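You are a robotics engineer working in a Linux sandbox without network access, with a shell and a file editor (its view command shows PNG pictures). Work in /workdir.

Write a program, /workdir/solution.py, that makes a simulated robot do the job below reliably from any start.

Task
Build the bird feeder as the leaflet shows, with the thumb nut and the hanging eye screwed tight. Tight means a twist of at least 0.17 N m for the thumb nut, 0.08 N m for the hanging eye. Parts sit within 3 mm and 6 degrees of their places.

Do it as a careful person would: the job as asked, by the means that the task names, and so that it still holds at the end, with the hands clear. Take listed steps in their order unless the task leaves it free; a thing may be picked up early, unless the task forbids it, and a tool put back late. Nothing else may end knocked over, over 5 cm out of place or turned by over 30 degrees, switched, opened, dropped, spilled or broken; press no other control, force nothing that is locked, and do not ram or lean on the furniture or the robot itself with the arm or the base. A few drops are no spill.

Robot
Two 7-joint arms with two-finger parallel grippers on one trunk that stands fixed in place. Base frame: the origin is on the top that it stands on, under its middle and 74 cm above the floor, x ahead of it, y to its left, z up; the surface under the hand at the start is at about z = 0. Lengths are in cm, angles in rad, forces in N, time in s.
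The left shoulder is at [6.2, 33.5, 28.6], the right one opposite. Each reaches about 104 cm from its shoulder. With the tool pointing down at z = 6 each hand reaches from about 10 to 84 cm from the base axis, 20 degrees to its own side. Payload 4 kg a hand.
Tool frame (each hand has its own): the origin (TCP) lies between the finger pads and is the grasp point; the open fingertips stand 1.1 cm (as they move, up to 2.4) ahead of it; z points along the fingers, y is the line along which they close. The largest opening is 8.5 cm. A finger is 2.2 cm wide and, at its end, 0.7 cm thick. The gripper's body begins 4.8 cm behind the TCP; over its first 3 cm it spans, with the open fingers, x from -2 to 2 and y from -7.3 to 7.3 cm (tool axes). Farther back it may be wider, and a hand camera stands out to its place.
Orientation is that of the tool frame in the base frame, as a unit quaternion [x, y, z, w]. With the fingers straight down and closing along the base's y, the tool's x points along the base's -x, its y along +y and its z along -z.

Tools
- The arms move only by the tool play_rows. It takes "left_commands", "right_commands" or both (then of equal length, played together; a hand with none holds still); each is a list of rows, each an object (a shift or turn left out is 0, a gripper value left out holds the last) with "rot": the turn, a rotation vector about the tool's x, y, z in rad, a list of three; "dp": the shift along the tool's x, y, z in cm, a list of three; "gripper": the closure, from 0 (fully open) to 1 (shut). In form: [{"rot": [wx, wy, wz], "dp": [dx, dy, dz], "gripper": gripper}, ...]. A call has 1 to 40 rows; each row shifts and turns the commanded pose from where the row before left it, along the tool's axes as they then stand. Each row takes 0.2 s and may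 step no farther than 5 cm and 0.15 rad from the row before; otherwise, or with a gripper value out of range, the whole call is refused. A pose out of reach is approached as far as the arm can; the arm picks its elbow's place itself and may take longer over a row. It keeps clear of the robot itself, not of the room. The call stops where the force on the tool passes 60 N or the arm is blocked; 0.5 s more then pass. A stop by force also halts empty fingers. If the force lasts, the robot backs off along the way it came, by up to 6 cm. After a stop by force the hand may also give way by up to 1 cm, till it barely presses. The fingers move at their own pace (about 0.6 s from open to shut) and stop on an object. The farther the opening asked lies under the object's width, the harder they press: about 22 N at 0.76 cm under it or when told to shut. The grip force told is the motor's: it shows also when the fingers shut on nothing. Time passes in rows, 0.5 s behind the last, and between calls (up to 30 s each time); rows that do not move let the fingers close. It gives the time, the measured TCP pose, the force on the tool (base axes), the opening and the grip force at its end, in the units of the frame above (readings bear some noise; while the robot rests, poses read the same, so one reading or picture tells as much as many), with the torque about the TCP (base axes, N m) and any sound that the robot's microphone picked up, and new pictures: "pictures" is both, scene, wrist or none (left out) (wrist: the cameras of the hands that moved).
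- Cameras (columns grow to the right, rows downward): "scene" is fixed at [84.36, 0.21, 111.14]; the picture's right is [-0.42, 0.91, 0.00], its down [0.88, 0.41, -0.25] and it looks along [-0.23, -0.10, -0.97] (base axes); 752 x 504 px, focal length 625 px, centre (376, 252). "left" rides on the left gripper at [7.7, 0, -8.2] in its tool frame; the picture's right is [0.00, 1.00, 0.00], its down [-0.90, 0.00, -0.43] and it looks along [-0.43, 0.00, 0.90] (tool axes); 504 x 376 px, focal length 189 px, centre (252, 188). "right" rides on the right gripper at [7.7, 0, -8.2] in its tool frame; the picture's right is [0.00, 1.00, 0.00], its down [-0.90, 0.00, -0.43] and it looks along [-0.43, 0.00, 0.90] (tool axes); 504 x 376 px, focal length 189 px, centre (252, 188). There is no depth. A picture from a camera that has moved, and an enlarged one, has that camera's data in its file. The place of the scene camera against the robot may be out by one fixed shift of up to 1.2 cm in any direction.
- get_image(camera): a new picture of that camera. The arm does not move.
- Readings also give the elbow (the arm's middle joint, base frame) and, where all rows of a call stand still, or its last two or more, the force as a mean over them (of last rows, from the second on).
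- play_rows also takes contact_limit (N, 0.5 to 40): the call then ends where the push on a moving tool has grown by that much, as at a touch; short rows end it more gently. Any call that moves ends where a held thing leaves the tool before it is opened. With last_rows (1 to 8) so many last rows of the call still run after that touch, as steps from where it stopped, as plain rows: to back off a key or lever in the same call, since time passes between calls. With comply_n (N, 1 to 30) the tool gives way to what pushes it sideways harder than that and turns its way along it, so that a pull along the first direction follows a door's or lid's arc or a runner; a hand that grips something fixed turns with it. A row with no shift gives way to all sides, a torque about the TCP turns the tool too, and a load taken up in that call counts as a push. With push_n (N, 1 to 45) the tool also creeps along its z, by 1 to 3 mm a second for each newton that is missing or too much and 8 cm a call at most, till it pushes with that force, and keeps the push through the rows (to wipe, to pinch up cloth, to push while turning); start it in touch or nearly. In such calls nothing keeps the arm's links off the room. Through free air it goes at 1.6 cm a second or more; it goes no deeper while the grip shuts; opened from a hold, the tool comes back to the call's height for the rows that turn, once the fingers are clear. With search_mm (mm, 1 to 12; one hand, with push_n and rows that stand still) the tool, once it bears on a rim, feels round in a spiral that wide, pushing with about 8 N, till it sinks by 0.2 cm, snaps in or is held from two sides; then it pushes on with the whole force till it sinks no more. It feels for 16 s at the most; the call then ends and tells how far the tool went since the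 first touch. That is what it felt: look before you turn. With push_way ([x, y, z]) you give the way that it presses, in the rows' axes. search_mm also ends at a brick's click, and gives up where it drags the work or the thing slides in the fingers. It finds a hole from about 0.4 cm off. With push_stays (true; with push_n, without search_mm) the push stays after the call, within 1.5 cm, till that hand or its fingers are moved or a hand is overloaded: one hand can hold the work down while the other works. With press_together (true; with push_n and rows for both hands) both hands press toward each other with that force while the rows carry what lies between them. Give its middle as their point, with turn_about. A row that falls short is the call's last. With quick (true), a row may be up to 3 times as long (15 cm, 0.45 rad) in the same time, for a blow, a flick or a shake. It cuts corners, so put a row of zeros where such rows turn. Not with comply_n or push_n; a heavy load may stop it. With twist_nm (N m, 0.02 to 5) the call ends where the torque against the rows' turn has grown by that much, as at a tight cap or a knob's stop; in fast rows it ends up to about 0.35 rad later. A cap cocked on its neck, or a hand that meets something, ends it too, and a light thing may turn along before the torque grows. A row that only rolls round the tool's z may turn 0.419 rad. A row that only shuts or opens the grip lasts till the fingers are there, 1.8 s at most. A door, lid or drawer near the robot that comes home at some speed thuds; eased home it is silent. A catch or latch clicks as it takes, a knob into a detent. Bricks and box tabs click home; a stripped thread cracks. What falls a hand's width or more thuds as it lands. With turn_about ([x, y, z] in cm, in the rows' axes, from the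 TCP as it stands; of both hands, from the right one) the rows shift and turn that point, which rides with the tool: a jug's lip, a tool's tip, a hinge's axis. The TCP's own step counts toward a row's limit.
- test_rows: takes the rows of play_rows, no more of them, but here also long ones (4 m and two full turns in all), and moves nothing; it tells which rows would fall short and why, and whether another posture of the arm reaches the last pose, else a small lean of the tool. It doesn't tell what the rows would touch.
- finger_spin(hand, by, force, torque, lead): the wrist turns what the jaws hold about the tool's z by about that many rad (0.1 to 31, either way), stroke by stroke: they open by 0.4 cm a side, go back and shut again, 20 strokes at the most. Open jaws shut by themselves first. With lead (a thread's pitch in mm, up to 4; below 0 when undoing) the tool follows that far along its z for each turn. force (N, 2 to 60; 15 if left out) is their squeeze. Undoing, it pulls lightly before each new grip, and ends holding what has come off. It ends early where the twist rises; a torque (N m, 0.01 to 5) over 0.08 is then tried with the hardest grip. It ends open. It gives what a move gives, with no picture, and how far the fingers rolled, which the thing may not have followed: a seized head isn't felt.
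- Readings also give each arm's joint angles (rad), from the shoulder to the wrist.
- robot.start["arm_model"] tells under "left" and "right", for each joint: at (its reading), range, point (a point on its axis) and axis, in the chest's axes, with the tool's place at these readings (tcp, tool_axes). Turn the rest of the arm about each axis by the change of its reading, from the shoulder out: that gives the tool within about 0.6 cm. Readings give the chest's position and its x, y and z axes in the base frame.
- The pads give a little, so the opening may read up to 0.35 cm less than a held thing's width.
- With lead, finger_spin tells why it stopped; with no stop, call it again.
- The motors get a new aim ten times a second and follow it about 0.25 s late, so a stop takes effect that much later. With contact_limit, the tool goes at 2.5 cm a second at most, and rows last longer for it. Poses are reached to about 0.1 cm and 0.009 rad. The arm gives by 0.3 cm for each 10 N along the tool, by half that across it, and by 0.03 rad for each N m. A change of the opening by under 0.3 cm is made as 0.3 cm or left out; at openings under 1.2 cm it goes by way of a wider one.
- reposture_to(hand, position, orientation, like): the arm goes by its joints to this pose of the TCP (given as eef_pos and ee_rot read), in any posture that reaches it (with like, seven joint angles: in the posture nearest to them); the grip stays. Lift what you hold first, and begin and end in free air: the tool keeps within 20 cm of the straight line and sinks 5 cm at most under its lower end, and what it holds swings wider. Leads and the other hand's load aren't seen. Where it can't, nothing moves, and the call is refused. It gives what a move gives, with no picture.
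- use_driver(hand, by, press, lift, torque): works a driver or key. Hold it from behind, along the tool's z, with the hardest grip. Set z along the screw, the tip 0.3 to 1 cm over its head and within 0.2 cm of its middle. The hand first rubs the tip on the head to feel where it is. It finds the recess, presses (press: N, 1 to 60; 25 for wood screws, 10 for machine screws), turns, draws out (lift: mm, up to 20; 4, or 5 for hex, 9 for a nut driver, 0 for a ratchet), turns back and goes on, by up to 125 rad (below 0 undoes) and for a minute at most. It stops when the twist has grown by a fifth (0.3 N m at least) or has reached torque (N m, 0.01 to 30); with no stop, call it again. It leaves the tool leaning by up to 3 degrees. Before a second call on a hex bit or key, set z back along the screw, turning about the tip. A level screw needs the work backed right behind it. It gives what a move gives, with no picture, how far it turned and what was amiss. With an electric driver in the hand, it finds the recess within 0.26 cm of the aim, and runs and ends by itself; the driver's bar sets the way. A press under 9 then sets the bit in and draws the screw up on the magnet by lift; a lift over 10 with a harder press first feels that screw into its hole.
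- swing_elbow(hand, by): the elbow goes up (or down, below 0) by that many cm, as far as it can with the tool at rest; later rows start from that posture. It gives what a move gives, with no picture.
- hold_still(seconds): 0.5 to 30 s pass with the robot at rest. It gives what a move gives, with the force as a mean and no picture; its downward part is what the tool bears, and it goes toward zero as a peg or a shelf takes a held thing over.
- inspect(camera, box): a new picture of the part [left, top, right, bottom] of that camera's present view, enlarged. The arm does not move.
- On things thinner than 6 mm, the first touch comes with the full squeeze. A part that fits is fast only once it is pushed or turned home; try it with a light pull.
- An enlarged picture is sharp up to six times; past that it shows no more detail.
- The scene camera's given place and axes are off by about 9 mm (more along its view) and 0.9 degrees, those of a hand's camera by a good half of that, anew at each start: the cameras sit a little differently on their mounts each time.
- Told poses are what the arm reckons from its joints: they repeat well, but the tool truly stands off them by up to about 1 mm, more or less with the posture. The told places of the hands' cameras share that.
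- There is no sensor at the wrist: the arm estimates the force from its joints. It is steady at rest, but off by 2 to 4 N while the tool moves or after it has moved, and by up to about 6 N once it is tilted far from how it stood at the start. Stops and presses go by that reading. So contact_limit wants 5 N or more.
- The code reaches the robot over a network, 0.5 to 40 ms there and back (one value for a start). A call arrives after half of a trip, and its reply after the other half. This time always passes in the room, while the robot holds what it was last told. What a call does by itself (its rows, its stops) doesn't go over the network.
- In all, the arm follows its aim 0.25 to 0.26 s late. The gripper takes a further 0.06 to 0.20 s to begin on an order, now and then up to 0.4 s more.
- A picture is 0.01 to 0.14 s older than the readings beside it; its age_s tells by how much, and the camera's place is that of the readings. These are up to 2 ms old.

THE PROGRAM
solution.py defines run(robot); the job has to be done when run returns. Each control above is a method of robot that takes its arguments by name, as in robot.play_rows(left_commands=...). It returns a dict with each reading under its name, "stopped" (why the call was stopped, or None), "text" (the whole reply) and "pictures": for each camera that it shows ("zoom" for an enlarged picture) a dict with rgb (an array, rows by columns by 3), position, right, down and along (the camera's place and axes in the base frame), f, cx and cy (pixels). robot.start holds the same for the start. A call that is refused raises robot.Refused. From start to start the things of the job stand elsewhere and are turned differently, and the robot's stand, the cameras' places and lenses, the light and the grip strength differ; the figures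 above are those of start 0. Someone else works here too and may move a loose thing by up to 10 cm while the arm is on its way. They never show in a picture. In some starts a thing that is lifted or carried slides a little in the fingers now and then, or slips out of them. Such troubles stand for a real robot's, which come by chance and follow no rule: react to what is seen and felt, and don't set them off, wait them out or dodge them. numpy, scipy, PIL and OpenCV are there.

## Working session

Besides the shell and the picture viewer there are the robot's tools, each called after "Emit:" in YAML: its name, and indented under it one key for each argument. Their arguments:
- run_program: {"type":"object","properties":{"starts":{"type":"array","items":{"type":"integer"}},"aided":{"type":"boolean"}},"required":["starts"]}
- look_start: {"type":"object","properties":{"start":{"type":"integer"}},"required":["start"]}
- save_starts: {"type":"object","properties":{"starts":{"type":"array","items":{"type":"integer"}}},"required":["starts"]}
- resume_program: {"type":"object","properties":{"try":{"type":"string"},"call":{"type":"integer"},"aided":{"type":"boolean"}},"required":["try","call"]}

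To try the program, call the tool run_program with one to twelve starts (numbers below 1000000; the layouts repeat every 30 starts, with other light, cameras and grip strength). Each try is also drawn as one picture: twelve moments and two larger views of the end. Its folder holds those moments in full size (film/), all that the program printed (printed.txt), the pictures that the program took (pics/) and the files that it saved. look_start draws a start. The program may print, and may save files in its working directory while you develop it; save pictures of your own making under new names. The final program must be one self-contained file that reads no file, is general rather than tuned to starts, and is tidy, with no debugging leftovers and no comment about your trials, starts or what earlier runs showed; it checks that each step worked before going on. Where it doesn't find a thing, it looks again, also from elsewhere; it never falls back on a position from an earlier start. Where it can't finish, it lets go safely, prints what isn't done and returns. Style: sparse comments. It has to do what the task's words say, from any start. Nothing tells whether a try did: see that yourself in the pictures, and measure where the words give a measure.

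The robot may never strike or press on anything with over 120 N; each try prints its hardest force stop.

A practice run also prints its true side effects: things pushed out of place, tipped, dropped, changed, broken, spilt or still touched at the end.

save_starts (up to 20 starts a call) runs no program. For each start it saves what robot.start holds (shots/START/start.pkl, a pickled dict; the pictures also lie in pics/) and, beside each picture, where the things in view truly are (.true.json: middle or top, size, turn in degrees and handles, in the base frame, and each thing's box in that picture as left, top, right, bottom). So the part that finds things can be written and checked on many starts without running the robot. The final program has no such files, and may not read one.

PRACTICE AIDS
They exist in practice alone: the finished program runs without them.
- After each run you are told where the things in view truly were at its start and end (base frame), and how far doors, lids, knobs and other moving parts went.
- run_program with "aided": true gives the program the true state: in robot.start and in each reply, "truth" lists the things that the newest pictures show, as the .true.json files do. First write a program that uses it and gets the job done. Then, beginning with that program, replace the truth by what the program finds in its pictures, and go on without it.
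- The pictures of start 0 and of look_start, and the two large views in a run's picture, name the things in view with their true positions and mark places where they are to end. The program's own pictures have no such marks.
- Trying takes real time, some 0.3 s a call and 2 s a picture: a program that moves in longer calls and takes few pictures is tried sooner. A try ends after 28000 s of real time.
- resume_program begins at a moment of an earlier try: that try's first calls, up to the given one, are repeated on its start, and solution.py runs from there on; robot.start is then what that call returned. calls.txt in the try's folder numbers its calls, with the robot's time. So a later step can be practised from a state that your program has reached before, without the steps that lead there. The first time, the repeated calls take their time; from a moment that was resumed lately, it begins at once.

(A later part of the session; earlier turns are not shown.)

```bash
cd /workdir && cat dev/k_work.py
```

```text
# ---------------------------------------------------------------- keeping track

class Moved(Failed):
    """A thing is not where the plan had it."""


def use(arm):
    """Gives one arm the table to itself."""
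    arm.other.park()
    arm.rig.active = arm


def hover(rig, point, turned, facing=None):
    """Brings a hand's camera high over a point, or as near as an arm gets; tells whether that worked."""
    def remoteness(arm):
        return abs(norm((point - arm.chain.shoulder)[:2]) - 38) + 12 * (arm is not rig.active)

    for arm in sorted(rig.workers() or rig.arms.values(), key=remoteness):
        use(arm)
        out = (point - arm.chain.shoulder) * vec(1, 1, 0)
        for (most, height), more in itertools.product(((70, HIGH - 8), (55, HIGH)), (0, 0.8, -0.8, 1.6, -1.6, PI)):
            yaw = bearing(out if facing is None else point - facing) + turned + more
            place = vec(*arm.chain.shoulder[:2], height) + np.clip(norm(out), 28, most) * unit(out) - 5 * heading(yaw)
            with contextlib.suppress(Blocked):
                arm.travel([arm.leg(Pose(place, tool_axes(yaw)), 2.5)])
                return True
    return False


def examine(rig, kind, point, reach, hunches=()):
    """Looks from several sides for a part that may lie any way at all round a point."""
    around, views = point + (reach + BOUNDS[kind][1]) * np.vstack([np.eye(3), -np.eye(3)]), []
    for angle in bearing(point) + np.array([0, 4, 8, 2, 6, 10, 1, 5, 9, 3, 7, 11]) * PI / 6:
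        eye = vec(*point[:2], HIGH) + 0.4 * (HIGH - point[2]) * heading(angle)
        sight = np.linspace(point, eye, 60)[8:]
        if len(views) < 3 and all(norm(eye - view.frame.p) > 0.35 * (HIGH - point[2]) for view in views):
            if all(thing.distance(sight, 1).min() > 0 for thing in rig.things) and hover(rig, eye, 0, point):
                views += [view for view in [rig.active.camera.view(around, 0)] if view.shows(point, 20)]
    fit = locate(views, kind, point, reach, rig.things, hunches)
    if fit.support > 0.55:
        thing = Thing(kind, levelled(kind, fit.pose), 0.15)
        thing.fitted = kind in SCREWED and thing.pose.tilt < 0.3 and norm((thing.pose.p - rig.base.pose.p)[:2]) < 0.5
        rig.things.append(thing)


def survey(rig, needed, kinds=tuple(COUNTS)):
    """Finds what is missing: by the scene camera, then with the arms out of its way, then with the hands.
    What stays hidden is left till it is needed."""
    views, examined = [], []

    def lacking():
        return [kind for kind in needed if not any(kind in SCREWED or not thing.fitted for thing in rig.of_kind(kind))]

    def wanted():
        return [kind for kind in rig.missing() if kind in lacking() or (kind in kinds and kind not in rig.hidden)]

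    def strays():
        return [kind for kind in wanted() if kind in [*rig.lost, *lacking()] and kind not in FIXTURES and rig.of_kind("base")]

    def complete(camera):
        views.append(camera.view())
        camera.review(views[-1], rig.loose())
        camera.search(views[-1], kinds)
        for kind in strays() if camera is not rig.scene else ():
            spots = [(point, reach) for point, reach in blobs(views[-1], kind, alike(rig.things, kind))
                     if norm(point - views[-1].frame.p) < 60 and on_table(views[-1], Thing(kind, Pose(point - UP)), rig.things)]
            for point, reach in sorted(spots, key=lambda spot: norm(spot[0] - rig.lost.get(kind, rig.base.pose).p))[:2]:
                if kind in wanted() and len(examined) < 5 and all(norm(point - old) > 3 for old in examined):
                    examined.append(point)
                    examine(rig, kind, point + UP, reach + 1)
        return not wanted()

    def lookouts():
        """Where things were last, then round the feeder, then what no picture has shown, then all over the table."""
        for kind in wanted():
            places = [rig.lost[kind]] if kind in rig.lost else [holder.pose for holder in rig.of_kind("holder") if kind == "perch"]
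            yield from ((place.p, turned) for place in places for turned in (0, 2.2) if kind in wanted())
        yield from ((rig.base.pose.p + 16 * heading(k * PI / 2), 0, rig.base.pose.p) for k in range(4) if strays())
        for turned in (0, PI):
            points = table_points(rig, 12 if len(rig.ground) > 5 else 40, 4.0)
            points = points[np.min([thing.distance(points, 2) for thing in rig.things], 0) > 1]
            for _ in range(6):
                for view in views:
                    points = points[~(view.shows(points, 12) & view.unhidden(points, rig.things) & (view.f > 3 * view.frame.local(points)[:, 2]))]
                if len(points):
                    near = np.linalg.norm(points[:, None] - points, axis=2) < 14
                    pull = near.sum(1) / (10 + np.min([np.linalg.norm(points - thing.centre, axis=1) for thing in rig.things], 0))
                    yield points[pull.argmax()], turned
                    points = points[~near[pull.argmax()]]
            views.clear()

    if complete(rig.scene) or (any([arm.park() for arm in rig.arms.values()]) and complete(rig.scene)):
        return
    if any(hover(rig, *lookout) and complete(rig.active.camera) for lookout in lookouts()):
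        return
    rig.hidden |= set(wanted())
    if lacking():
        raise Stuck("not found: " + ", ".join(lacking()))


def search_seats(rig, seats):
    """A part that was lost over its place may have dropped in there; if it sits right, it is left there."""
    kind = seats[0].kind
    for seat in list(seats):
        place = rig.base.pose @ seat.pose
        if kind in rig.missing() and kind in rig.lost and norm((rig.lost[kind].p - place.p)[:2]) < 4:
            turns = [Pose(0.4 * UP * (kind in SCREWED), rot_z(k * PI / 6)) for k in range(6 if kind == "eye" else 1)]
            examine(rig, kind, place @ BOUNDS[kind][0], 4.0, [place @ turned for turned in turns])
        for thing in rig.loose() if kind not in SCREWED + ("ring",) else ():
            if thing.kind == kind and seat in seats and norm(thing.pose.p - place.p) < 0.3 and thing.pose.tilt < 4 * DEG:
                thing.pose, thing.doubt, thing.fitted = place, 0.0, True
                seats.remove(seat)


def check_surroundings(visit):
    """Looks whether anything has been moved while the arm was on its way."""
    arm, rig = visit.arm, visit.arm.rig
    near = [thing for thing in rig.loose() if thing.distance(visit.tool.p[None], 30)[0] < 25 and thing is not visit.thing]
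    for camera in (arm.camera, rig.scene) if near else ():
        camera.review(camera.view(), near)
        if any(thing not in rig.things for thing in near):
            raise Moved("something has been moved")


# ---------------------------------------------------------------- handling

@contextlib.contextmanager
def visiting(visit):
    """Goes to the top of a visit; after trouble below, comes straight back up."""
    arm = visit.arm
    use(arm)
    try:
        arm.travel(visit.legs)
    except Blocked:
        arm.rig.barred.append((arm, visit.tool))
        raise
    try:
        yield arm
    except Failed:
        rise = visit.legs[0].pose.p[2] - arm.pose.p[2]
        if rise > 0.5:
            with contextlib.suppress(Failed):
                arm.go([arm.pose.shifted(rise * UP)], step=1.0)
        raise


def measure_hold(arm):
    """Looks how the thing sits in the fingers."""
    fit = arm.camera.fit_held()
    hold = arm.pose.inverse() @ fit.pose
    LOG('hold', round(fit.support, 2), np.round(hold.p - arm.hold.p, 2), np.round(rotvec_of(hold.R @ arm.hold.R.T) / DEG, 1), arm.gap)
    if fit.support < 0.4 or abs(arm.gap - arm.grip.width) > 0.45:
        arm.setbacks += 2
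        raise Failed(f"the {arm.held.kind} does not sit right in the fingers")
    arm.hold, arm.held.pose = hold, fit.pose


def sight_loose(arm, thing, doubt):
    """Looks at a thing that is about to be taken and puts its pose right."""
    view = arm.camera.close_up(thing.kind, thing.pose, 0.4 + 2 * doubt)
    fit = arm.camera.fit_standing(thing, doubt, [view], lean=0.1 * (rest_of(thing) == len(RESTS[thing.kind])))
    LOG('loose', thing.kind, round(fit.support, 2), fit.count, np.round(fit.pose.p - thing.pose.p, 2))
    if fit.count < 50:
        return
    if fit.support < 0.42:
        arm.rig.refute(thing)
        raise Moved(f"the {thing.kind} is not where it was")
    pose = standing(thing, fit.pose)
    if thing.kind == "ring" and thing.level:
        pose = pose @ port_turn(view, Thing("ring", fit.pose))
    thing.pose, thing.doubt = pose, 0.0


def grasp(visit):
    """Goes down and shuts the fingers on the thing, unless a closer look calls for another plan."""
    arm, thing, tool = visit.arm, visit.thing, visit.place.inverse() @ visit.tool
    arm.set_gap(visit.legs[0].gap)
    check_surroundings(visit)
    sight_loose(arm, thing, 0.25 + thing.doubt)
    down = replace(visit.legs[1], pose=thing.pose @ tool, room=0.6 * visit.legs[1].room, table=0.03)
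    above = down.pose.shifted(visit.legs[0].pose.p - visit.tool.p)
    if thing.pose.apart(visit.place, 6) > 1.5 or not arm.way_clear(above, [down]):
        return False
    arm.go([above, down.pose.shifted(UP * 5)])
    arm.go([down.pose], contact_limit=10)
    sight_loose(arm, thing, 0.12)
    if down.pose.apart(thing.pose @ tool, 3) > 0.5:
        raise Moved(f"the {thing.kind} has shifted")
    arm.set_gap(0)
    if abs(arm.gap - visit.grip.width) > 0.45:
        LOG('gap', arm.gap)
        arm.set_gap(down.gap)
        arm.rig.refute(thing)
        raise Failed(f"the fingers did not shut on the {thing.kind} as planned")
    hold = arm.pose.inverse() @ thing.pose
    arm.held, arm.grip, arm.setbacks = thing, visit.grip, 0
    arm.hold = hold.shifted(vec(0, tool.inverse().p[1] - hold.p[1], 0))
    fit = arm.camera.fit_standing(thing, 0.1)
    if fit.support > 0.5:
        arm.hold = arm.pose.inverse() @ fit.pose
    LOG('closed', arm.gap, round(fit.support, 2), np.round(arm.hold.p - hold.p, 2))
    return True


def take(visit):
    with visiting(visit) as arm:
        if grasp(visit):
            arm.go([arm.aim.shifted(visit.legs[0].pose.p - visit.tool.p)], step=1.5)
            measure_hold(arm)


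def let_go(arm, gap):
    arm.held.pose = arm.pose @ arm.hold
    arm.held = None
    arm.set_gap(arm.gap + 0.3)
    arm.set_gap(gap)


def lay(visit):
    """Sets the held thing down on the table; feels its way from higher up if it is unsure of the hold."""
    thing, sure = visit.thing, False
    with visiting(visit) as arm:
        check_surroundings(visit)
        with contextlib.suppress(Failed):
            measure_hold(arm)
            sure = True
        tool = visit.place @ arm.hold.inverse()
        arm.go([tool.shifted((0.8 if sure else 4) * UP)], step=2)
        arm.go([tool.shifted(-0.05 * UP)], step=0.2, strict=False, contact_limit=7)
        let_go(arm, visit.legs[1].gap)
        thing.pose = settled(thing.kind, visit.place)
        thing.doubt = 0.2 if thing.pose is visit.place else 0.5
        arm.go([tool.shifted(RISE * UP)], step=1.5)
        if sure and layings(thing.kind, arm.grip)[0] < len(RESTS[thing.kind]):
            arm.camera.review(arm.camera.view(), [thing])
        else:
            arm.rig.forget(thing)


def lower(arm, place, step=0.2, limit=7):
    """Lowers the held thing towards a place till it bears; tells how much of the way is left."""
    arm.go([place.shifted(-0.15 * UP) @ arm.hold.inverse()], step=step, strict=False, contact_limit=limit)
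    LOG('lower', np.round((arm.pose @ arm.hold).p - place.p, 2), np.round(arm.reading('force'), 1))
    return (arm.pose @ arm.hold).p[2] - place.p[2]


def enter(arm, place, height):
    """Sinks the held thing to a height over a place; where it bears on the rim, tries again a little to either side.
    Gives the place as it was found."""
    across = unit(arm.pose.R[:, 0] * vec(1, 1, 0))
    for k, side in [(0, 0), (1, 0), (-1, 0), (2, 0), (-2, 0), (0, 1), (0, -1), (3, 0), (-3, 0)]:
        aim = place.shifted(0.1 * (k * across + side * np.cross(UP, across)) + height * UP)
        if k or side:
            if not arm.tool_clear([aim @ arm.hold.inverse()], Leg(None, arm.gap, 0.15)):
                break
            arm.go([arm.aim.shifted(0.4 * UP)])
            arm.go_exactly(aim.shifted((left + 0.3) * UP) @ arm.hold.inverse())
        lower(arm, aim)
        measure_hold(arm)
        left = (arm.pose @ arm.hold).p[2] - aim.p[2]
        if left < 0.25:
            return aim.shifted(-height * UP)
    raise Failed(f"the {arm.held.kind} does not go in")


def sight_base(arm, views, mouth):
    """The base's pose as this arm sees it, truest at the mouth. Once the roof is on, that shows where the rod is."""
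    rig, base = arm.rig, arm.rig.base
    roof = next((thing for thing in rig.of_kind("roof") if thing.fitted), None)

    def fit_base(views, pose, doubt):
        spread = doubt * vec(1, 1, 0.4, 0.01, 0.01, 0.22)
        return fit_shape(views, "base", pose, spread, others=arm.camera.beside(base), centre=pose @ mouth)

    fit = arm.camera.fit_standing(roof, 0.4, views) if roof else fit_base(views, base.pose, 0.2)
    LOG('base', round(fit.support, 2), np.round(fit.pose.p - roof.pose.p if roof else fit.pose @ mouth - base.pose @ mouth, 3))
    if fit.support < 0.4:
        rig.forget(base)
        raise Moved("the base is not where it was")
    pose = fit.pose
    if roof:
        pose = base.pose.shifted(fit.pose.p - roof.pose.p)
        rig.move(base, standing(base, pose))
        rod = fit_base(views[-1:], pose, 0.06)
        LOG('rod', round(rod.support, 2), np.round(rod.pose @ mouth - pose @ mouth, 3))
        pose = rod.pose if rod.support > 0.7 else pose
    seen = Pose(pose @ mouth - rot_z(pose.yaw) @ mouth, rot_z(pose.yaw))
    rig.move(base, standing(base, seen))
    return seen


def line_up(visit):
    """Brings the held thing just over its socket or the rod's tip; gives its place as this arm sees it."""
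    arm, base, seat = visit.arm, visit.arm.rig.base, visit.seat
    mouth = seat.pose.p + seat.depth * UP if seat.kind == "perch" else ROD_TOP * UP
    relative = base.pose.inverse() @ visit.place
    around = mouth + np.array([[1, 1, 0.5], [-1, -1, -1.5], [1, -1, 0], [-1, 1, 0]])

    def over(height):
        return (seen @ relative).shifted((mouth[2] - relative.p[2] + height) * UP) @ arm.hold.inverse()

    if seat.kind == "roof":
        arm.go([arm.aim @ Pose((-8, 0, 0))], rest=2)
    views = [arm.camera.view(base.pose @ DISH), arm.camera.view(base.pose @ around)]
    seen = sight_base(arm, views, mouth)
    if seat.kind == "roof":
        arm.go([over(RISE)])
    arm.go([over(2.5)], rest=2)
    measure_hold(arm)
    if seat.kind != "roof":
        seen = sight_base(arm, views + [arm.camera.view(base.pose @ around)], mouth)
    arm.go_exactly(over(0.4))
    return seen @ relative


def run_down(arm, strokes, depth):
    """Screws the held thing down by half turns; tells whether it came to a firm stop."""
    top, width = arm.aim, arm.gap
    centre = top @ (arm.hold.p * vec(1, 0, 1))
    square = Pose(centre, rot_z(top.yaw)) @ arm.grip.tool

    def at(stroke, angle):
        return (square if stroke else top).turned(-angle * UP, centre).shifted(-min(0.05 * stroke, depth) * UP)

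    for stroke in range(strokes):
        if stroke:
            arm.set_gap(3.6)
            if stroke == 1:
                arm.go([at(stroke, PI)])
            arm.go([at(stroke, PI / 2), at(stroke, 0)], swing=0.4)
            arm.go_exactly(at(stroke, 0))
            arm.set_gap(0)
        angle = 0.0
        while angle < PI - 0.05:
            ahead = [at(stroke, a) for a in (PI / 2, PI) if a > angle + 0.05]
            free = arm.go(ahead, swing=0.12, strict=False, twist_nm=0.3)
            angle = PI if free else max(angle + 0.02, wrap(top.yaw - arm.pose.yaw - PI / 2) + PI / 2)
            LOG('stroke', stroke, free, round(angle, 2), np.round(arm.pose.p - top.p, 2), arm.gap, forces(arm))
            if not free and arm.held.kind == "nut":
                return True
            for _ in range(0 if free else 6):
                prised = arm.gap > width + 0.025
                angle += 0.03 if prised else 0.06
                arm.go([at(stroke, angle)], rest=2, strict=False)
                LOG('on', arm.gap, forces(arm))
                if prised and arm.gap > width + 0.025:
                    return True
            if arm.gap > width + 0.025 and arm.held.kind == "eye":
                return True
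    return False


def spin_tight(arm):
    """Tightens the nut till the twist has risen twice in a row; tells whether it did."""
    firm = 0
    for _ in range(6):
        reply = arm.rig.call("finger_spin", hand=arm.name, by=12.6, lead=1.0, torque=0.3)
        LOG('spin', ' | '.join(line for line in reply['text'].splitlines() if not line.startswith(('left', 'right', 'chest'))))
        firm = firm + 1 if any(word in (reply["stopped"] or "") for word in ("torque asked", "too hard")) else 0
        if firm == 2:
            return True
    return False


def screw(arm, seat):
    """Screws the nut or the eye tight; the flat eye prises the fingers apart when it is."""
    thing, base = arm.held, arm.rig.base
    thing.fitted, base.doubt = True, 0.4
    try:
        tight = run_down(arm, 12 if thing.kind == "nut" else 16, max(0.0, (arm.aim @ arm.hold).p[2] - seat.pose.p[2]))
    finally:
        if arm.held:
            let_go(arm, 3.6)
    if thing.kind == "nut":
        tight = spin_tight(arm)
    arm.set_gap(4.0)
    arm.go([arm.pose @ Pose((0, 0, -6))], step=2)
    place = sight_base(arm, [arm.camera.close_up("nut", thing.pose, 3.0)], ROD_TOP * UP) @ seat.pose
    thing.pose = Pose(place.p, rot_z(thing.pose.yaw))
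    fit = arm.camera.fit_standing(thing, 0.08, sink=0.3)
    LOG('after', round(fit.support, 2), np.round(fit.pose.p - place.p, 2), round(fit.pose.tilt / DEG, 1), 't', arm.rig.state['time'])
    if fit.support > 0.55 and fit.pose.p[2] > place.p[2] + 0.3:
        thing.pose, tight = fit.pose, False
    if not tight:
        raise Failed(f"the {thing.kind} does not come tight")


def screw_on(visit, seat):
    """Takes up the screwing of a part that is on the rod already; tells whether it is tight now."""
    with visiting(visit) as arm:
        if not grasp(visit):
            return False
        screw(arm, seat)
        return True


def seat_part(visit):
    thing, seat = visit.thing, visit.seat
    with visiting(visit) as arm:
        arm.setbacks += 1
        place = line_up(visit)
        if seat.kind in ("cone", "roof") + SCREWED:
            place = enter(arm, place, ROD_TOP - (0.37 if seat.kind == "eye" else 1.5) - seat.pose.p[2])
        if seat.kind in SCREWED:
            left = lower(arm, place) if seat.kind == "nut" else (arm.pose @ arm.hold).p[2] - place.p[2]
            arm.go([place.shifted((left - 0.05) * UP) @ arm.hold.inverse()], strict=False)
            return screw(arm, seat)
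        if seat.kind != "perch" and lower(arm, place.shifted((seat.depth + 0.8) * UP), 0.5, 10) > 0.3:
            raise Failed(f"the {thing.kind} catches on the way down")
        if seat.kind in ("ring", "tube"):
            arm.go_exactly(place.shifted((seat.depth + 0.5) * UP) @ arm.hold.inverse())
        enter(arm, place, 0.0)
        let_go(arm, visit.legs[1].gap)
        arm.go([arm.pose @ Pose((0, 0, -6))], step=2)
        thing.pose = place
        fit = arm.camera.fit_standing(thing, 0.15, sink=0.3, lean=0.03)
        LOG('after', round(fit.support, 2), np.round(fit.pose.p - place.p, 2), round(fit.pose.tilt / DEG, 1), 't', arm.rig.state['time'])
        if fit.support < 0.3 or norm(fit.pose.p - place.p) > 0.35 or fit.pose.tilt > 5 * DEG:
            arm.rig.forget(thing)
            raise Failed(f"the {thing.kind} does not sit in its place")
        thing.pose, thing.fitted = Pose(arm.rig.base.pose @ seat.pose.p, place.R), True
```

```bash
cd /workdir && cat dev/e_move.py
```

```text
# ---------------------------------------------------------------- moving

OPEN = 8.5
HIGH = 40.0
ROW_STEP, ROW_SWING = 4.5, 0.14
LEVERS = vec(80, 80, 60, 60, 30, 35, 12)


class Blocked(Failed):
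    """The arm did not get where it was sent."""


@dataclass
class Leg:
    """A straight piece of a way: where it ends, the opening, the room to keep and what may be touched."""
    pose: Pose
    gap: float = OPEN
    room: float = 1.5
    load: np.ndarray = None
    spare: tuple = ()
    table: float = 0.4


class Arm:
    def __init__(self, rig, name):
        self.rig, self.name = rig, name
        self.chain = Chain(rig.state["arm_model"][name], np.array(rig.state["chest position"]))
        self.side = 1 if name == "left" else -1
        self.aim = self.pose
        self.held, self.hold, self.grip, self.setbacks = None, None, None, 0
        self.camera = HandCamera(self)

    @property
    def other(self):
        return self.rig.arms["right" if self.name == "left" else "left"]

    def reading(self, key):
        return self.rig.state[f"{self.name}_{key}"]

    @property
    def pose(self):
        return Pose(self.reading("eef_pos"), Rotation.from_quat(self.reading("ee_rot")).as_matrix())

    @property
    def q(self):
        return np.array([self.reading("joint angles")])

    @property
    def gap(self):
        return self.reading("finger_gap")

    @property
    def load(self):
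        return None if self.held is None else self.hold @ SKINS[self.held.kind]

    def leg(self, pose, room):
        return Leg(pose, self.gap, room, self.load)

    def balls(self, q):
        """Centres and radii of balls that cover the links, from the elbow to the wrist first."""
        points, _, tcp, R = self.chain.forward(q)
        shoulder, elbow, wrist, flange = (points[:, j] for j in (1, 3, 5, 6))
        centres = [elbow + t * (wrist - elbow) for t in np.linspace(0, 1, 7)] + [(wrist + flange) / 2]
        centres += [shoulder + t * (elbow - shoulder) for t in np.linspace(0.3, 0.85, 5)]
        centres += [flange, tcp - 7 * R[:, :, 2], tcp]
        return np.stack(centres, 1), vec(8, 6, 5, 5, 5, 7, 8, 6, 6, 6, 6, 6, 7, 9.5, 10, 5)

    def obstacles(self, whole):
        """Balls to keep out of: round the column and the shoulder, or round the whole arm."""
        balls = [(vec(*self.chain.shoulder[:2], z), 5.7) for z in np.arange(0, 24, 2.5)]
        balls += [(self.chain.shoulder, 10.0), (self.chain.shoulder + 6 * UP, 9.0)]
        if whole:
            centres, radii = self.balls(self.q)
            balls += zip(centres[0], radii + 2)
        return balls

    def screen(self, whole):
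        """Balls behind which the arm hides things."""
        return [(centre, 0.7 * radius + 1.2) for centre, radius in self.obstacles(whole)]

    def tool_clear(self, poses, leg):
        """Whether the hand and its load keep their room at these poses."""
        skin = hand_skin(math.ceil(min(leg.gap, OPEN) * 10 - 0.3) / 10)
        hand = np.vstack([pose @ skin for pose in poses])
        if hand[:, 2].min() < leg.table:
            return False
        points = hand if leg.load is None else np.vstack([hand] + [pose @ leg.load for pose in poses])
        low, high = points.min(0), points.max(0)
        for thing in self.rig.things:
            room = leg.room + self.rig.caution * thing.doubt
            if thing is self.held or thing in leg.spare:
                continue
            if norm(thing.centre - np.clip(thing.centre, low, high)) < BOUNDS[thing.kind][1] + room:
                if thing.distance(points, room + 0.01).min() < room:
                    return False
        for centre, room in self.other.obstacles(not self.rig.planning) + self.obstacles(False):
            if norm(centre - np.clip(centre, low, high)) < room and np.linalg.norm(points - centre, axis=1).min() < room:
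                return False
        return True

    def links_clear(self, track):
        """For each track of joint angles, whether the links stay clear. One that is too near already may come no nearer."""
        centres, radii = self.balls(np.vstack([self.q, track.reshape(-1, 7)]))
        rig, points = self.rig, centres[:, :13].reshape(-1, 3)
        others, sizes = map(np.array, zip(*self.other.obstacles(not rig.planning)))
        lowest = np.tile([20 + 3 * rig.planning] + [1.5 + rig.planning] * 12, len(centres))
        rooms = [points[:, 2] - lowest, (np.linalg.norm(points[:, None] - others, axis=2) - sizes).min(1)]
        rooms += [thing.distance(points, 14) - rig.caution * (0.3 + rig.planning + thing.doubt) for thing in rig.things]
        rooms = np.reshape(rooms, (len(rooms), -1, 13)) - radii[:13]
        good = rooms[:, 1:] > (0 if rig.planning else np.minimum(rooms[:, :1] - 0.15, 0))
        return good.all((0, 2)).reshape(len(track), -1).all(1)

    def way_clear(self, start, legs):
        for leg in legs:
            if not self.tool_clear(start.steps_to(leg.pose, max(1.0, 1.5 * leg.room), 0.15), leg):
                return False
            start = leg.pose
        return True

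    def can_follow(self, q, start, legs):
        """The postures among q from which the arm can go the way, and the joints on it."""
        poses = []
        for leg in legs:
            poses += start.steps_to(leg.pose, ROW_STEP, ROW_SWING)
            start = leg.pose
        track, good = self.chain.follow(q, poses)
        if good.any():
            good[good] = self.links_clear(track[good])
        return good, track

    def postures_for(self, legs):
        """The postures at the first leg's end from which the other legs can be gone, each with a cost."""
        q, swivels = self.chain.postures(legs[0].pose)
        if not len(q):
            return q, swivels
        good, track = self.can_follow(q, legs[0].pose, legs)
        return q[good], (np.abs(swivels) + self.strain(track))[good]

    def strain(self, track):
        """How near tracks come to a joint's end or to a stretched or twisted wrist."""
        tight = np.maximum(0, 0.35 - np.abs(track[:, :, 5]).min(1)) + np.maximum(0, 0.35 - self.chain.room(track).min(1))
        return 4 * tight + 1.5 * np.maximum(0, np.abs(track[:, :, 4]).max(1) - 1.8)

    def overhead(self, pose, height):
        """A pose at that height above the given one, drawn in to what the arm reaches."""
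        p = vec(*pose.p[:2], max(height, pose.p[2]))
        line = p - self.chain.wrist * pose.R[:, 2] - self.chain.shoulder
        if p[2] - pose.p[2] > 0.1:
            span = norm(line[:2])
            wanted = np.clip(span, 0.9 * max(line[2], 30) - 4, math.sqrt(max(68 ** 2 - line[2] ** 2, 1)))
            p[:2] += line[:2] / span * (wanted - span)
        return Pose(p, pose.R)

    def arc(self, a, b, roll):
        """Poses from a to b round the shoulder, with that roll about the vertical."""
        u, v = a.p - self.chain.shoulder, b.p - self.chain.shoulder
        sweep, rest = wrap(bearing(v) - bearing(u)), rotvec_of(a.R.T @ rot_z(-roll) @ b.R)
        for t in np.linspace(0, 1, 2 + int(max(abs(sweep) / 0.35, abs(roll) / 1.5)))[1:]:
            out = ((1 - t) * norm(u[:2]) + t * norm(v[:2])) * heading(bearing(u) + t * sweep)
            yield Pose(self.chain.shoulder + out + ((1 - t) * u[2] + t * v[2]) * UP, rot_z(t * roll) @ a.R @ turn(t * rest))

    def crossings(self, start, goal, height):
        """Ways that go up to a height, across with any roll, and down."""
        a, b = self.overhead(start, height), self.overhead(goal, height)
        for roll in sorted(wrap(b.yaw - a.yaw) + vec(0, -2 * PI, 2 * PI), key=abs):
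            if abs(roll) < 7.5:
                yield [self.leg(a, 0.5)] + [self.leg(pose, 2.5) for pose in self.arc(a, b, roll)] + [self.leg(goal, 0.5)]

    def lift(self, pose, q):
        """For each posture, the highest pose over the given one that it reaches with ease, and the joints there."""
        poses, raised = [pose] * len(q), q.copy()
        for height in (h for h in (16, 22, 31, HIGH) if h > pose.p[2]):
            for top in (pose.shifted((height - pose.p[2]) * UP), self.overhead(pose, height)):
                good, track = self.can_follow(q, pose, [self.leg(top, 0.3)])
                good &= self.chain.room(track[:, -1]) > 0.25
                if good.any() and self.way_clear(pose, [self.leg(top, 0.3)]):
                    poses, raised[good] = [top if g else old for g, old in zip(good, poses)], track[good, -1]
        return poses, raised

    def route(self, goals):
        """Joint angles that lead, on straight lines, to one of the given postures; grown from both ends."""
        ends = self.chain.forward(np.vstack([self.q, goals]))[2]

        def free(a, b):
            line = np.linspace(a, b, 2 + int(np.abs(b - a) @ LEVERS / 3))
            for track in np.array_split(line, 1 + len(line) // 8):
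                _, _, tcp, R = self.chain.forward(track)
                room = min(3.0, 0.2 + 0.2 * np.linalg.norm(tcp[:, None] - ends, axis=2).min())
                leg = Leg(None, self.gap, room, self.load, table=room)
                if not self.links_clear(track[None])[0] or not self.tool_clear(list(map(Pose, tcp, R)), leg):
                    return False
            return True

        def grow(tree, towards, most):
            way = min(tree, key=lambda way: np.abs(way[-1] - towards) @ LEVERS)
            q = way[-1] + (towards - way[-1]) * min(1, most / max(np.abs(towards - way[-1]) @ LEVERS, 1e-6))
            if free(way[-1], q):
                tree.append(way + [q])
                return tree[-1]
            return None

        way = next(([self.q[0], q] for q in goals if free(self.q[0], q)), None)
        trees, span = ([[self.q[0]]], [[q] for q in goals]), np.vstack([self.q, goals])
        low, high = np.maximum(span.min(0) - 0.9, self.chain.low + 0.25), np.minimum(span.max(0) + 0.9, self.chain.high - 0.25)
        for k in range(0 if way else 600):
            one = grow(trees[k % 2], self.rig.random.uniform(low, high), self.rig.random.uniform(10, 80))
            other = one and grow(trees[1 - k % 2], one[-1], math.inf)
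            if other:
                way = (one + other[-2::-1])[::-1 if k % 2 else 1]
                break
        while way and len(way) > 1:
            way = way[next((k for k in range(len(way) - 1, 1, -1) if free(way[0], way[k])), 1):]
            yield way[0]

    def hop(self, q):
        """Goes by the joints in short hops, so that the robot keeps to the straight line between them."""
        line = list(np.linspace(self.q[0], q, 2 + int(np.max(np.abs(q - self.q[0]) * np.minimum(LEVERS, 50)) / 25))[1:])
        while line:
            p, R = (value[0] for value in self.chain.forward(line[0][None])[2:])
            try:
                self.command("reposture_to", hand=self.name, position=p.tolist(),
                             orientation=Rotation.from_matrix(R).as_quat().tolist(), like=line[0].tolist())
            except Blocked:
                if np.abs(line[0] - self.q[0]).max() < 0.15:
                    return False
                line.insert(0, (self.q[0] + line[0]) / 2)
                continue
            self.aim = self.pose
            LOG('hop', round(np.abs(self.q[0] - line[0]).max(), 2), round(norm(self.pose.p - p), 2), self.rig.state['time'])
            if np.abs(self.q[0] - line.pop(0)).max() > 0.3:
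                return False
        return True

    def try_way(self, way, legs, strain=math.inf):
        """Goes a way if it is free and ends in a posture from which the legs can be gone."""
        good, track = self.can_follow(self.q, self.pose, way)
        if good[0]:
            good, track = self.can_follow(track[:, -1], legs[0].pose, legs)
        if not good[0] or self.strain(track)[0] > strain or not self.way_clear(self.pose, way):
            return False
        return self.accepts(way + legs[1:]) and self.go([leg.pose for leg in way])

    def back_off(self):
        """Rises till the hand and its load are free of everything."""
        for _ in range(12):
            if self.pose.p[2] > HIGH or self.tool_clear([self.pose], replace(self.leg(None, 0.4), table=1.0)):
                break
            self.go([self.pose.shifted(2.5 * UP)], step=1.0, contact_limit=12)

    def travel(self, legs):
        """Goes to the first leg's end, in a posture from which the other legs can be gone."""
        self.back_off()
        start, goal = self.pose, legs[0].pose
        postures, costs = self.postures_for(legs)
        if not len(postures):
            raise Blocked("no posture reaches the place")
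        if norm(goal.p - start.p) < 15 and self.try_way([self.leg(goal, min(legs[0].room, 0.8))], legs):
            return
        for height in sorted({max(h, min(start.p[2], goal.p[2])) for h in (13, 22, 31, HIGH)}):
            if any(self.try_way(way, legs, costs.min() + 0.6) for way in self.crossings(start, goal, height)):
                return
        (raised,), _ = self.lift(start, self.q)
        if self.accepts([Leg(raised)]):
            self.go([raised], strict=False)
        tops, postures = self.lift(goal, postures)
        for _ in range(3):
            order = np.argsort(costs + np.abs(postures - self.q) @ LEVERS / 300)[:3]
            if all(self.hop(q) for q in self.route(postures[order])) and min(map(self.pose.apart, tops)) < 3:
                if self.try_way([self.leg(goal, 0.3)], legs):
                    return
                costs[np.abs(postures - self.q).sum(1).argmin()] += 10
        raise Blocked("no free way to the place")

    def rows(self, poses, step=ROW_STEP, swing=ROW_SWING):
        """Rows go on from the commanded pose, which is kept in aim."""
        if self.aim.apart(self.pose, 25) > 0.6:
            self.aim = self.pose
        rows, last = [], self.aim
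        for goal in poses:
            if rows and last.apart(goal) < 1e-3:
                continue
            for pose in last.steps_to(goal, step, swing):
                rows.append({"dp": last.local(pose.p).tolist(), "rot": rotvec_of(last.R.T @ pose.R).tolist()})
                last = pose
        return rows

    def accepts(self, legs):
        """Whether the robot itself sees no trouble on a way."""
        rows = self.rows([leg.pose for leg in legs], 30, 0.6)
        try:
            return "fall short" not in self.rig.robot.test_rows(**{f"{self.name}_commands": rows})["text"]
        except self.rig.robot.Refused:
            return True

    def command(self, control, **arguments):
        reply = self.rig.call(control, **arguments)
        if self.held and (self.gap < min(0.25, self.grip.width - 0.4) or "left the tool" in (reply["stopped"] or "")):
            self.drop()
        return reply

    def play(self, rows, **options):
        for k in range(0, len(rows), 40):
            reply = self.command("play_rows", **{f"{self.name}_commands": rows[k:k + 40]}, **options)
            if reply["stopped"]:
                break
        return reply

    def drop(self):
        thing, self.held = self.held, None
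        thing.pose, self.aim = self.pose @ self.hold, self.pose
        self.rig.forget(thing)
        raise Failed(f"the {thing.kind} slipped out of the fingers")

    def go(self, poses, step=ROW_STEP, swing=ROW_SWING, strict=True, rest=0, **options):
        rows, start, goal = self.rows(poses, step, swing), self.aim, poses[-1]
        stopped = self.play(rows + [{}] * rest, **options)["stopped"]
        self.aim = self.pose if stopped else goal
        if stopped and "row's line" in stopped and len(poses) == 1:
            self.aim = min(start.steps_to(goal, 0.02, 0.002), key=self.pose.apart)
        if strict and (stopped or self.pose.apart(goal) > 1.0):
            raise Blocked(f"the {self.name} arm fell short by {self.pose.apart(goal):.1f} cm ({stopped})")
        return not stopped

    def go_exactly(self, goal):
        """In free air, to within the arm's finest step."""
        for _ in range(3):
            self.go([goal], rest=2)
            off, turned = self.pose.p - goal.p, rotvec_of(self.pose.R @ goal.R.T)
            if np.abs(off).max() < 0.075 and norm(turned) < 0.009:
                break
            self.aim = Pose(goal.p + off * (np.abs(off) > 0.05), self.pose.R if norm(turned) >= 0.009 else goal.R)

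    def set_gap(self, gap):
        return self.play([{"gripper": float(np.clip(1 - gap / 8.53, 0, 1))}])

    def park(self):
        """Takes the arm off to its side; tells whether it moved."""
        places = [(angle, vec(*self.chain.shoulder[:2], HIGH + 2) + 36 * heading(self.side * angle)) for angle in (1.1, 0.8, 1.4, 0.5)]
        if any(norm(self.pose.p - place) < 3 for _, place in places):
            return False
        for (angle, place), more in itertools.product(places, (0, 0.8, -0.8)):
            yaw = self.pose.yaw + self.side * angle - bearing(self.pose.p - self.chain.shoulder)
            with contextlib.suppress(Blocked):
                self.travel([self.leg(Pose(place, tool_axes(yaw + more)), 2.5)])
                break
        return True


class Rig:
    """The robot and what is known of the table."""

    def __init__(self, robot):
        self.robot, self.state = robot, dict(robot.start)
        self.things = [Thing("trunk", Pose())]
        self.ground, self.riders, self.barred, self.refuted, self.lost, self.hidden = [], [], [], [], {}, set()
        self.planning, self.caution, self.active, self.random = False, 1.0, None, np.random.default_rng(0)
        self.arms = {name: Arm(self, name) for name in HANDS}
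        self.scene = SceneCamera(self)

    def call(self, control, **arguments):
        try:
            reply = getattr(self.robot, control)(**arguments)
        except self.robot.Refused as refusal:
            raise Blocked(f"{control} was refused ({refusal})") from refusal
        self.state.update(reply)
        return reply

    @contextlib.contextmanager
    def supposing(self, thing=None, pose=None):
        """Plans as if the idle arm were parked, and a thing stood at a pose."""
        planning, real = self.planning, thing and (thing.pose, thing.doubt)
        self.planning = True
        if thing:
            thing.pose, thing.doubt = pose, 0.0
        try:
            yield
        finally:
            self.planning = planning
            if thing:
                thing.pose, thing.doubt = real

    def of_kind(self, kind):
        return [thing for thing in self.things if thing.kind == kind]

    def workers(self):
        return [arm for arm in self.arms.values() if arm.camera.calibrated]

    def loose(self):
        held = [arm.held for arm in self.arms.values()]
        return [thing for thing in self.things if thing.kind in TINT_OF and not thing.fitted and thing not in held]

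    def missing(self):
        kinds = [thing.kind for thing in self.things + self.riders]
        return [kind for kind, count in COUNTS.items() if kinds.count(kind) < count]

    def floors(self, thing):
        """The heights of what a thing there may rest on."""
        near = thing.kind not in FIXTURES and any(h.distance(thing.centre[None], 7)[0] < 6 for h in self.of_kind("holder"))
        return (0.0,) + LEDGES * near

    def plausible(self, thing):
        """Whether a thing rests on something and runs into nothing."""
        points, others = thing.pose @ SKINS[thing.kind], [other for other in self.things if other is not thing]
        if any(other.distance(points, 0.1).min() < -0.35 - other.doubt or norm(other.centre - thing.centre) < 1 for other in others):
            return False
        if any(old.kind == thing.kind and norm(old.centre - thing.centre) < 1 for old in self.refuted):
            return False
        lowest = min(points[:, 2].min(), thing.pose.p[2])
        feet = points[points[:, 2] < points[:, 2].min() + 0.3]
        return abs(lowest) < 0.45 or (lowest > 0 and any(np.median(other.distance(feet, 1)) < 0.35 for other in others))

    def add(self, thing):
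        self.things.append(thing)
        if thing.kind != "leaflet":
            self.ground.append(thing.centre[:2])
        if thing.kind == "base" and "base" in self.lost:
            old, self.things = self.lost["base"], self.things + self.riders
            pose = Pose(thing.pose.p, rot_z(old.yaw + wrap(thing.pose.yaw - old.yaw, PI / 2)))
            thing.pose, self.riders = old, []
            self.move(thing, pose, thing.doubt)

    def move(self, thing, pose, doubt=0.0):
        """What is fitted goes with the base."""
        for rider in self.things if thing.kind == "base" else ():
            if rider.fitted:
                rider.pose = pose @ thing.pose.inverse() @ rider.pose
        thing.pose, thing.doubt = pose, doubt

    def forget(self, thing):
        self.lost[thing.kind] = thing.pose
        if thing.kind == "base":
            self.riders = [other for other in self.things if other.fitted]
        self.things = [other for other in self.things if other is not thing and other not in self.riders]

    def refute(self, thing):
        """Forgets a thing that has proved not to lie as it seemed; one picture will not put it there again."""
        self.refuted.append(thing)
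        self.forget(thing)

    @property
    def base(self):
        return self.of_kind("base")[0]
```

```bash
cd /workdir && ls | head -30; ls tries 2>/dev/null | tail -30; cat tmp/o.py tmp/st.py tmp/tr.py; cat dev/t_res.py dev/x3.py dev/t_drop.py
```

```text
dev
dev_ctx3
dev_ctx4
dev_ctx5
dev_ctx6
dev_ctx7
lib.py
pics
runs
shots
solution.py
start0
tmp
import sys,glob; sys.path[:0]=['/workdir','/workdir/dev']
from lib import *
from sheet import *
cols=int(sys.argv[1]); w=int(sys.argv[2]); ims=[]; names=[]
for k in sys.argv[3:]:
    if '_' in k: run=sorted(glob.glob('/workdir/runs/'+k.replace('_','_start')))[0]; continue
    v=recorded(f'{run}/v_{int(k.strip("+")):03d}.pkl'); T=[t for t in v.things if t.kind not in('trunk',) and v.shows(t.centre,-150)]
    ims.append(overlay(v,T if k.endswith('+') else [],T,.75)); names.append(k+' '+v.name[0]+' '+[b for b in v.by if b not in('close_up','fit_standing')][0]+f' {v.time:.0f}')
sheet(ims,cols=cols,w=w,names=names)
import sys,glob; sys.path[:0]=['/workdir','/workdir/dev']
from fake import *
import lib
lib.LOGFILE[0]=sys.stdout
def rig_from(run,call):
    d=pickle.load(open(glob.glob('/workdir/runs/'+run.replace('_','_start'))[0]+f'/state_{call:03d}.pkl','rb'))
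    F=Fake(0); F.start=st=d['start']; F.ch={h:Chain(st['arm_model'][h],np.array(st['chest position'])) for h in HANDS}
    rig=Rig(F); rig.state.update(d['state']); load_state(rig,d)
    for h,a in rig.arms.items(): F.aim[h]=a.aim; F.q[h]=F.ch[h].settle(a.q,a.aim)[0]; F.gap[h]=a.gap
    return rig,F,[STEPS[d['extra'][0]][k] for k in d['extra'][1]]
import sys,glob,pickle
run=glob.glob('/workdir/runs/'+sys.argv[1].replace('_','_start'))[0]; names=sys.argv[2].split(','); last={}
for f in sorted(glob.glob(run+'/v_*.pkl')):
    d=pickle.load(open(f,'rb')); T=d.get('truth') or []
    row=[(t['name'].split()[-1],t['centre'],t['yaw'],t['tilt']) for t in T if any(n in t['name'] for n in names)]
    new=[r for r in row if str(r) not in last]
    for r in new: last[str(r)]=1
    if new: print(f[-7:-4],[b for b in d['by'] if b not in('close_up','fit_standing')][0],*new)
def run(robot):
    n0=[0]
    def stop(rig,n):
        n0[0]+=1
        if n0[0]>1: raise SystemExit
    dev_run(robot,'/workdir/runs/026_start0/state_116.pkl',stop)
def force_drops(robot,plan):
    """plan(kind, k, random) -> phase or None for the k-th first taking of a kind"""
    global take, line_up
    R=np.random.default_rng(int(robot.start['pictures']['scene']['rgb'].sum())%100000)
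    st=dict(phase=None,seen={},again=False); real_take,real_line,real_play=take,line_up,Arm.play
    def spill(arm):
        builtins_print('FORCED',st['phase'],arm.held.kind,(arm.pose@arm.hold).p.round(),f'#{VIEWS[0]}'); LOG('FORCED',st['phase'])
        st['phase']=None; st['again']=True
        try: arm.set_gap(min(arm.gap+2,OPEN))
        finally:
            if arm.held:
                t=arm.held; arm.held=None; arm.set_gap(0); arm.held=t; arm.drop()
    def take(visit):
        real_take(visit); arm=visit.arm
        if arm.held and visit.grip.final and not st['again']:
            k=arm.held.kind; st['seen'][k]=st['seen'].get(k,0)+1; st['phase']=plan(k,st['seen'][k],R)
            if st['phase']=='lift': spill(arm)
    def line_up(visit):
        if st['phase'] in('top','mid'): spill(visit.arm)
        r=real_line(visit)
        if st['phase']=='mouth': spill(visit.arm)
        st['again']=False
        return r
    def play(s,rows,**o):
        if st['phase']=='mid' and s.held and len(rows)>6:
            n=int(len(rows)*R.uniform(.3,.8)); real_play(s,rows[:n],**o); spill(s)
        return real_play(s,rows,**o)
    Arm.play=play
import builtins; builtins_print=builtins.print
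def run(robot):
    force_drops(robot,lambda k,n,R:R.choice(['top','mouth'] if k in('tube','roof') else ['mid','top','top','mouth']) if R.random()<(.3 if k=='perch' else .5) else None)
    dev_run(robot)
```

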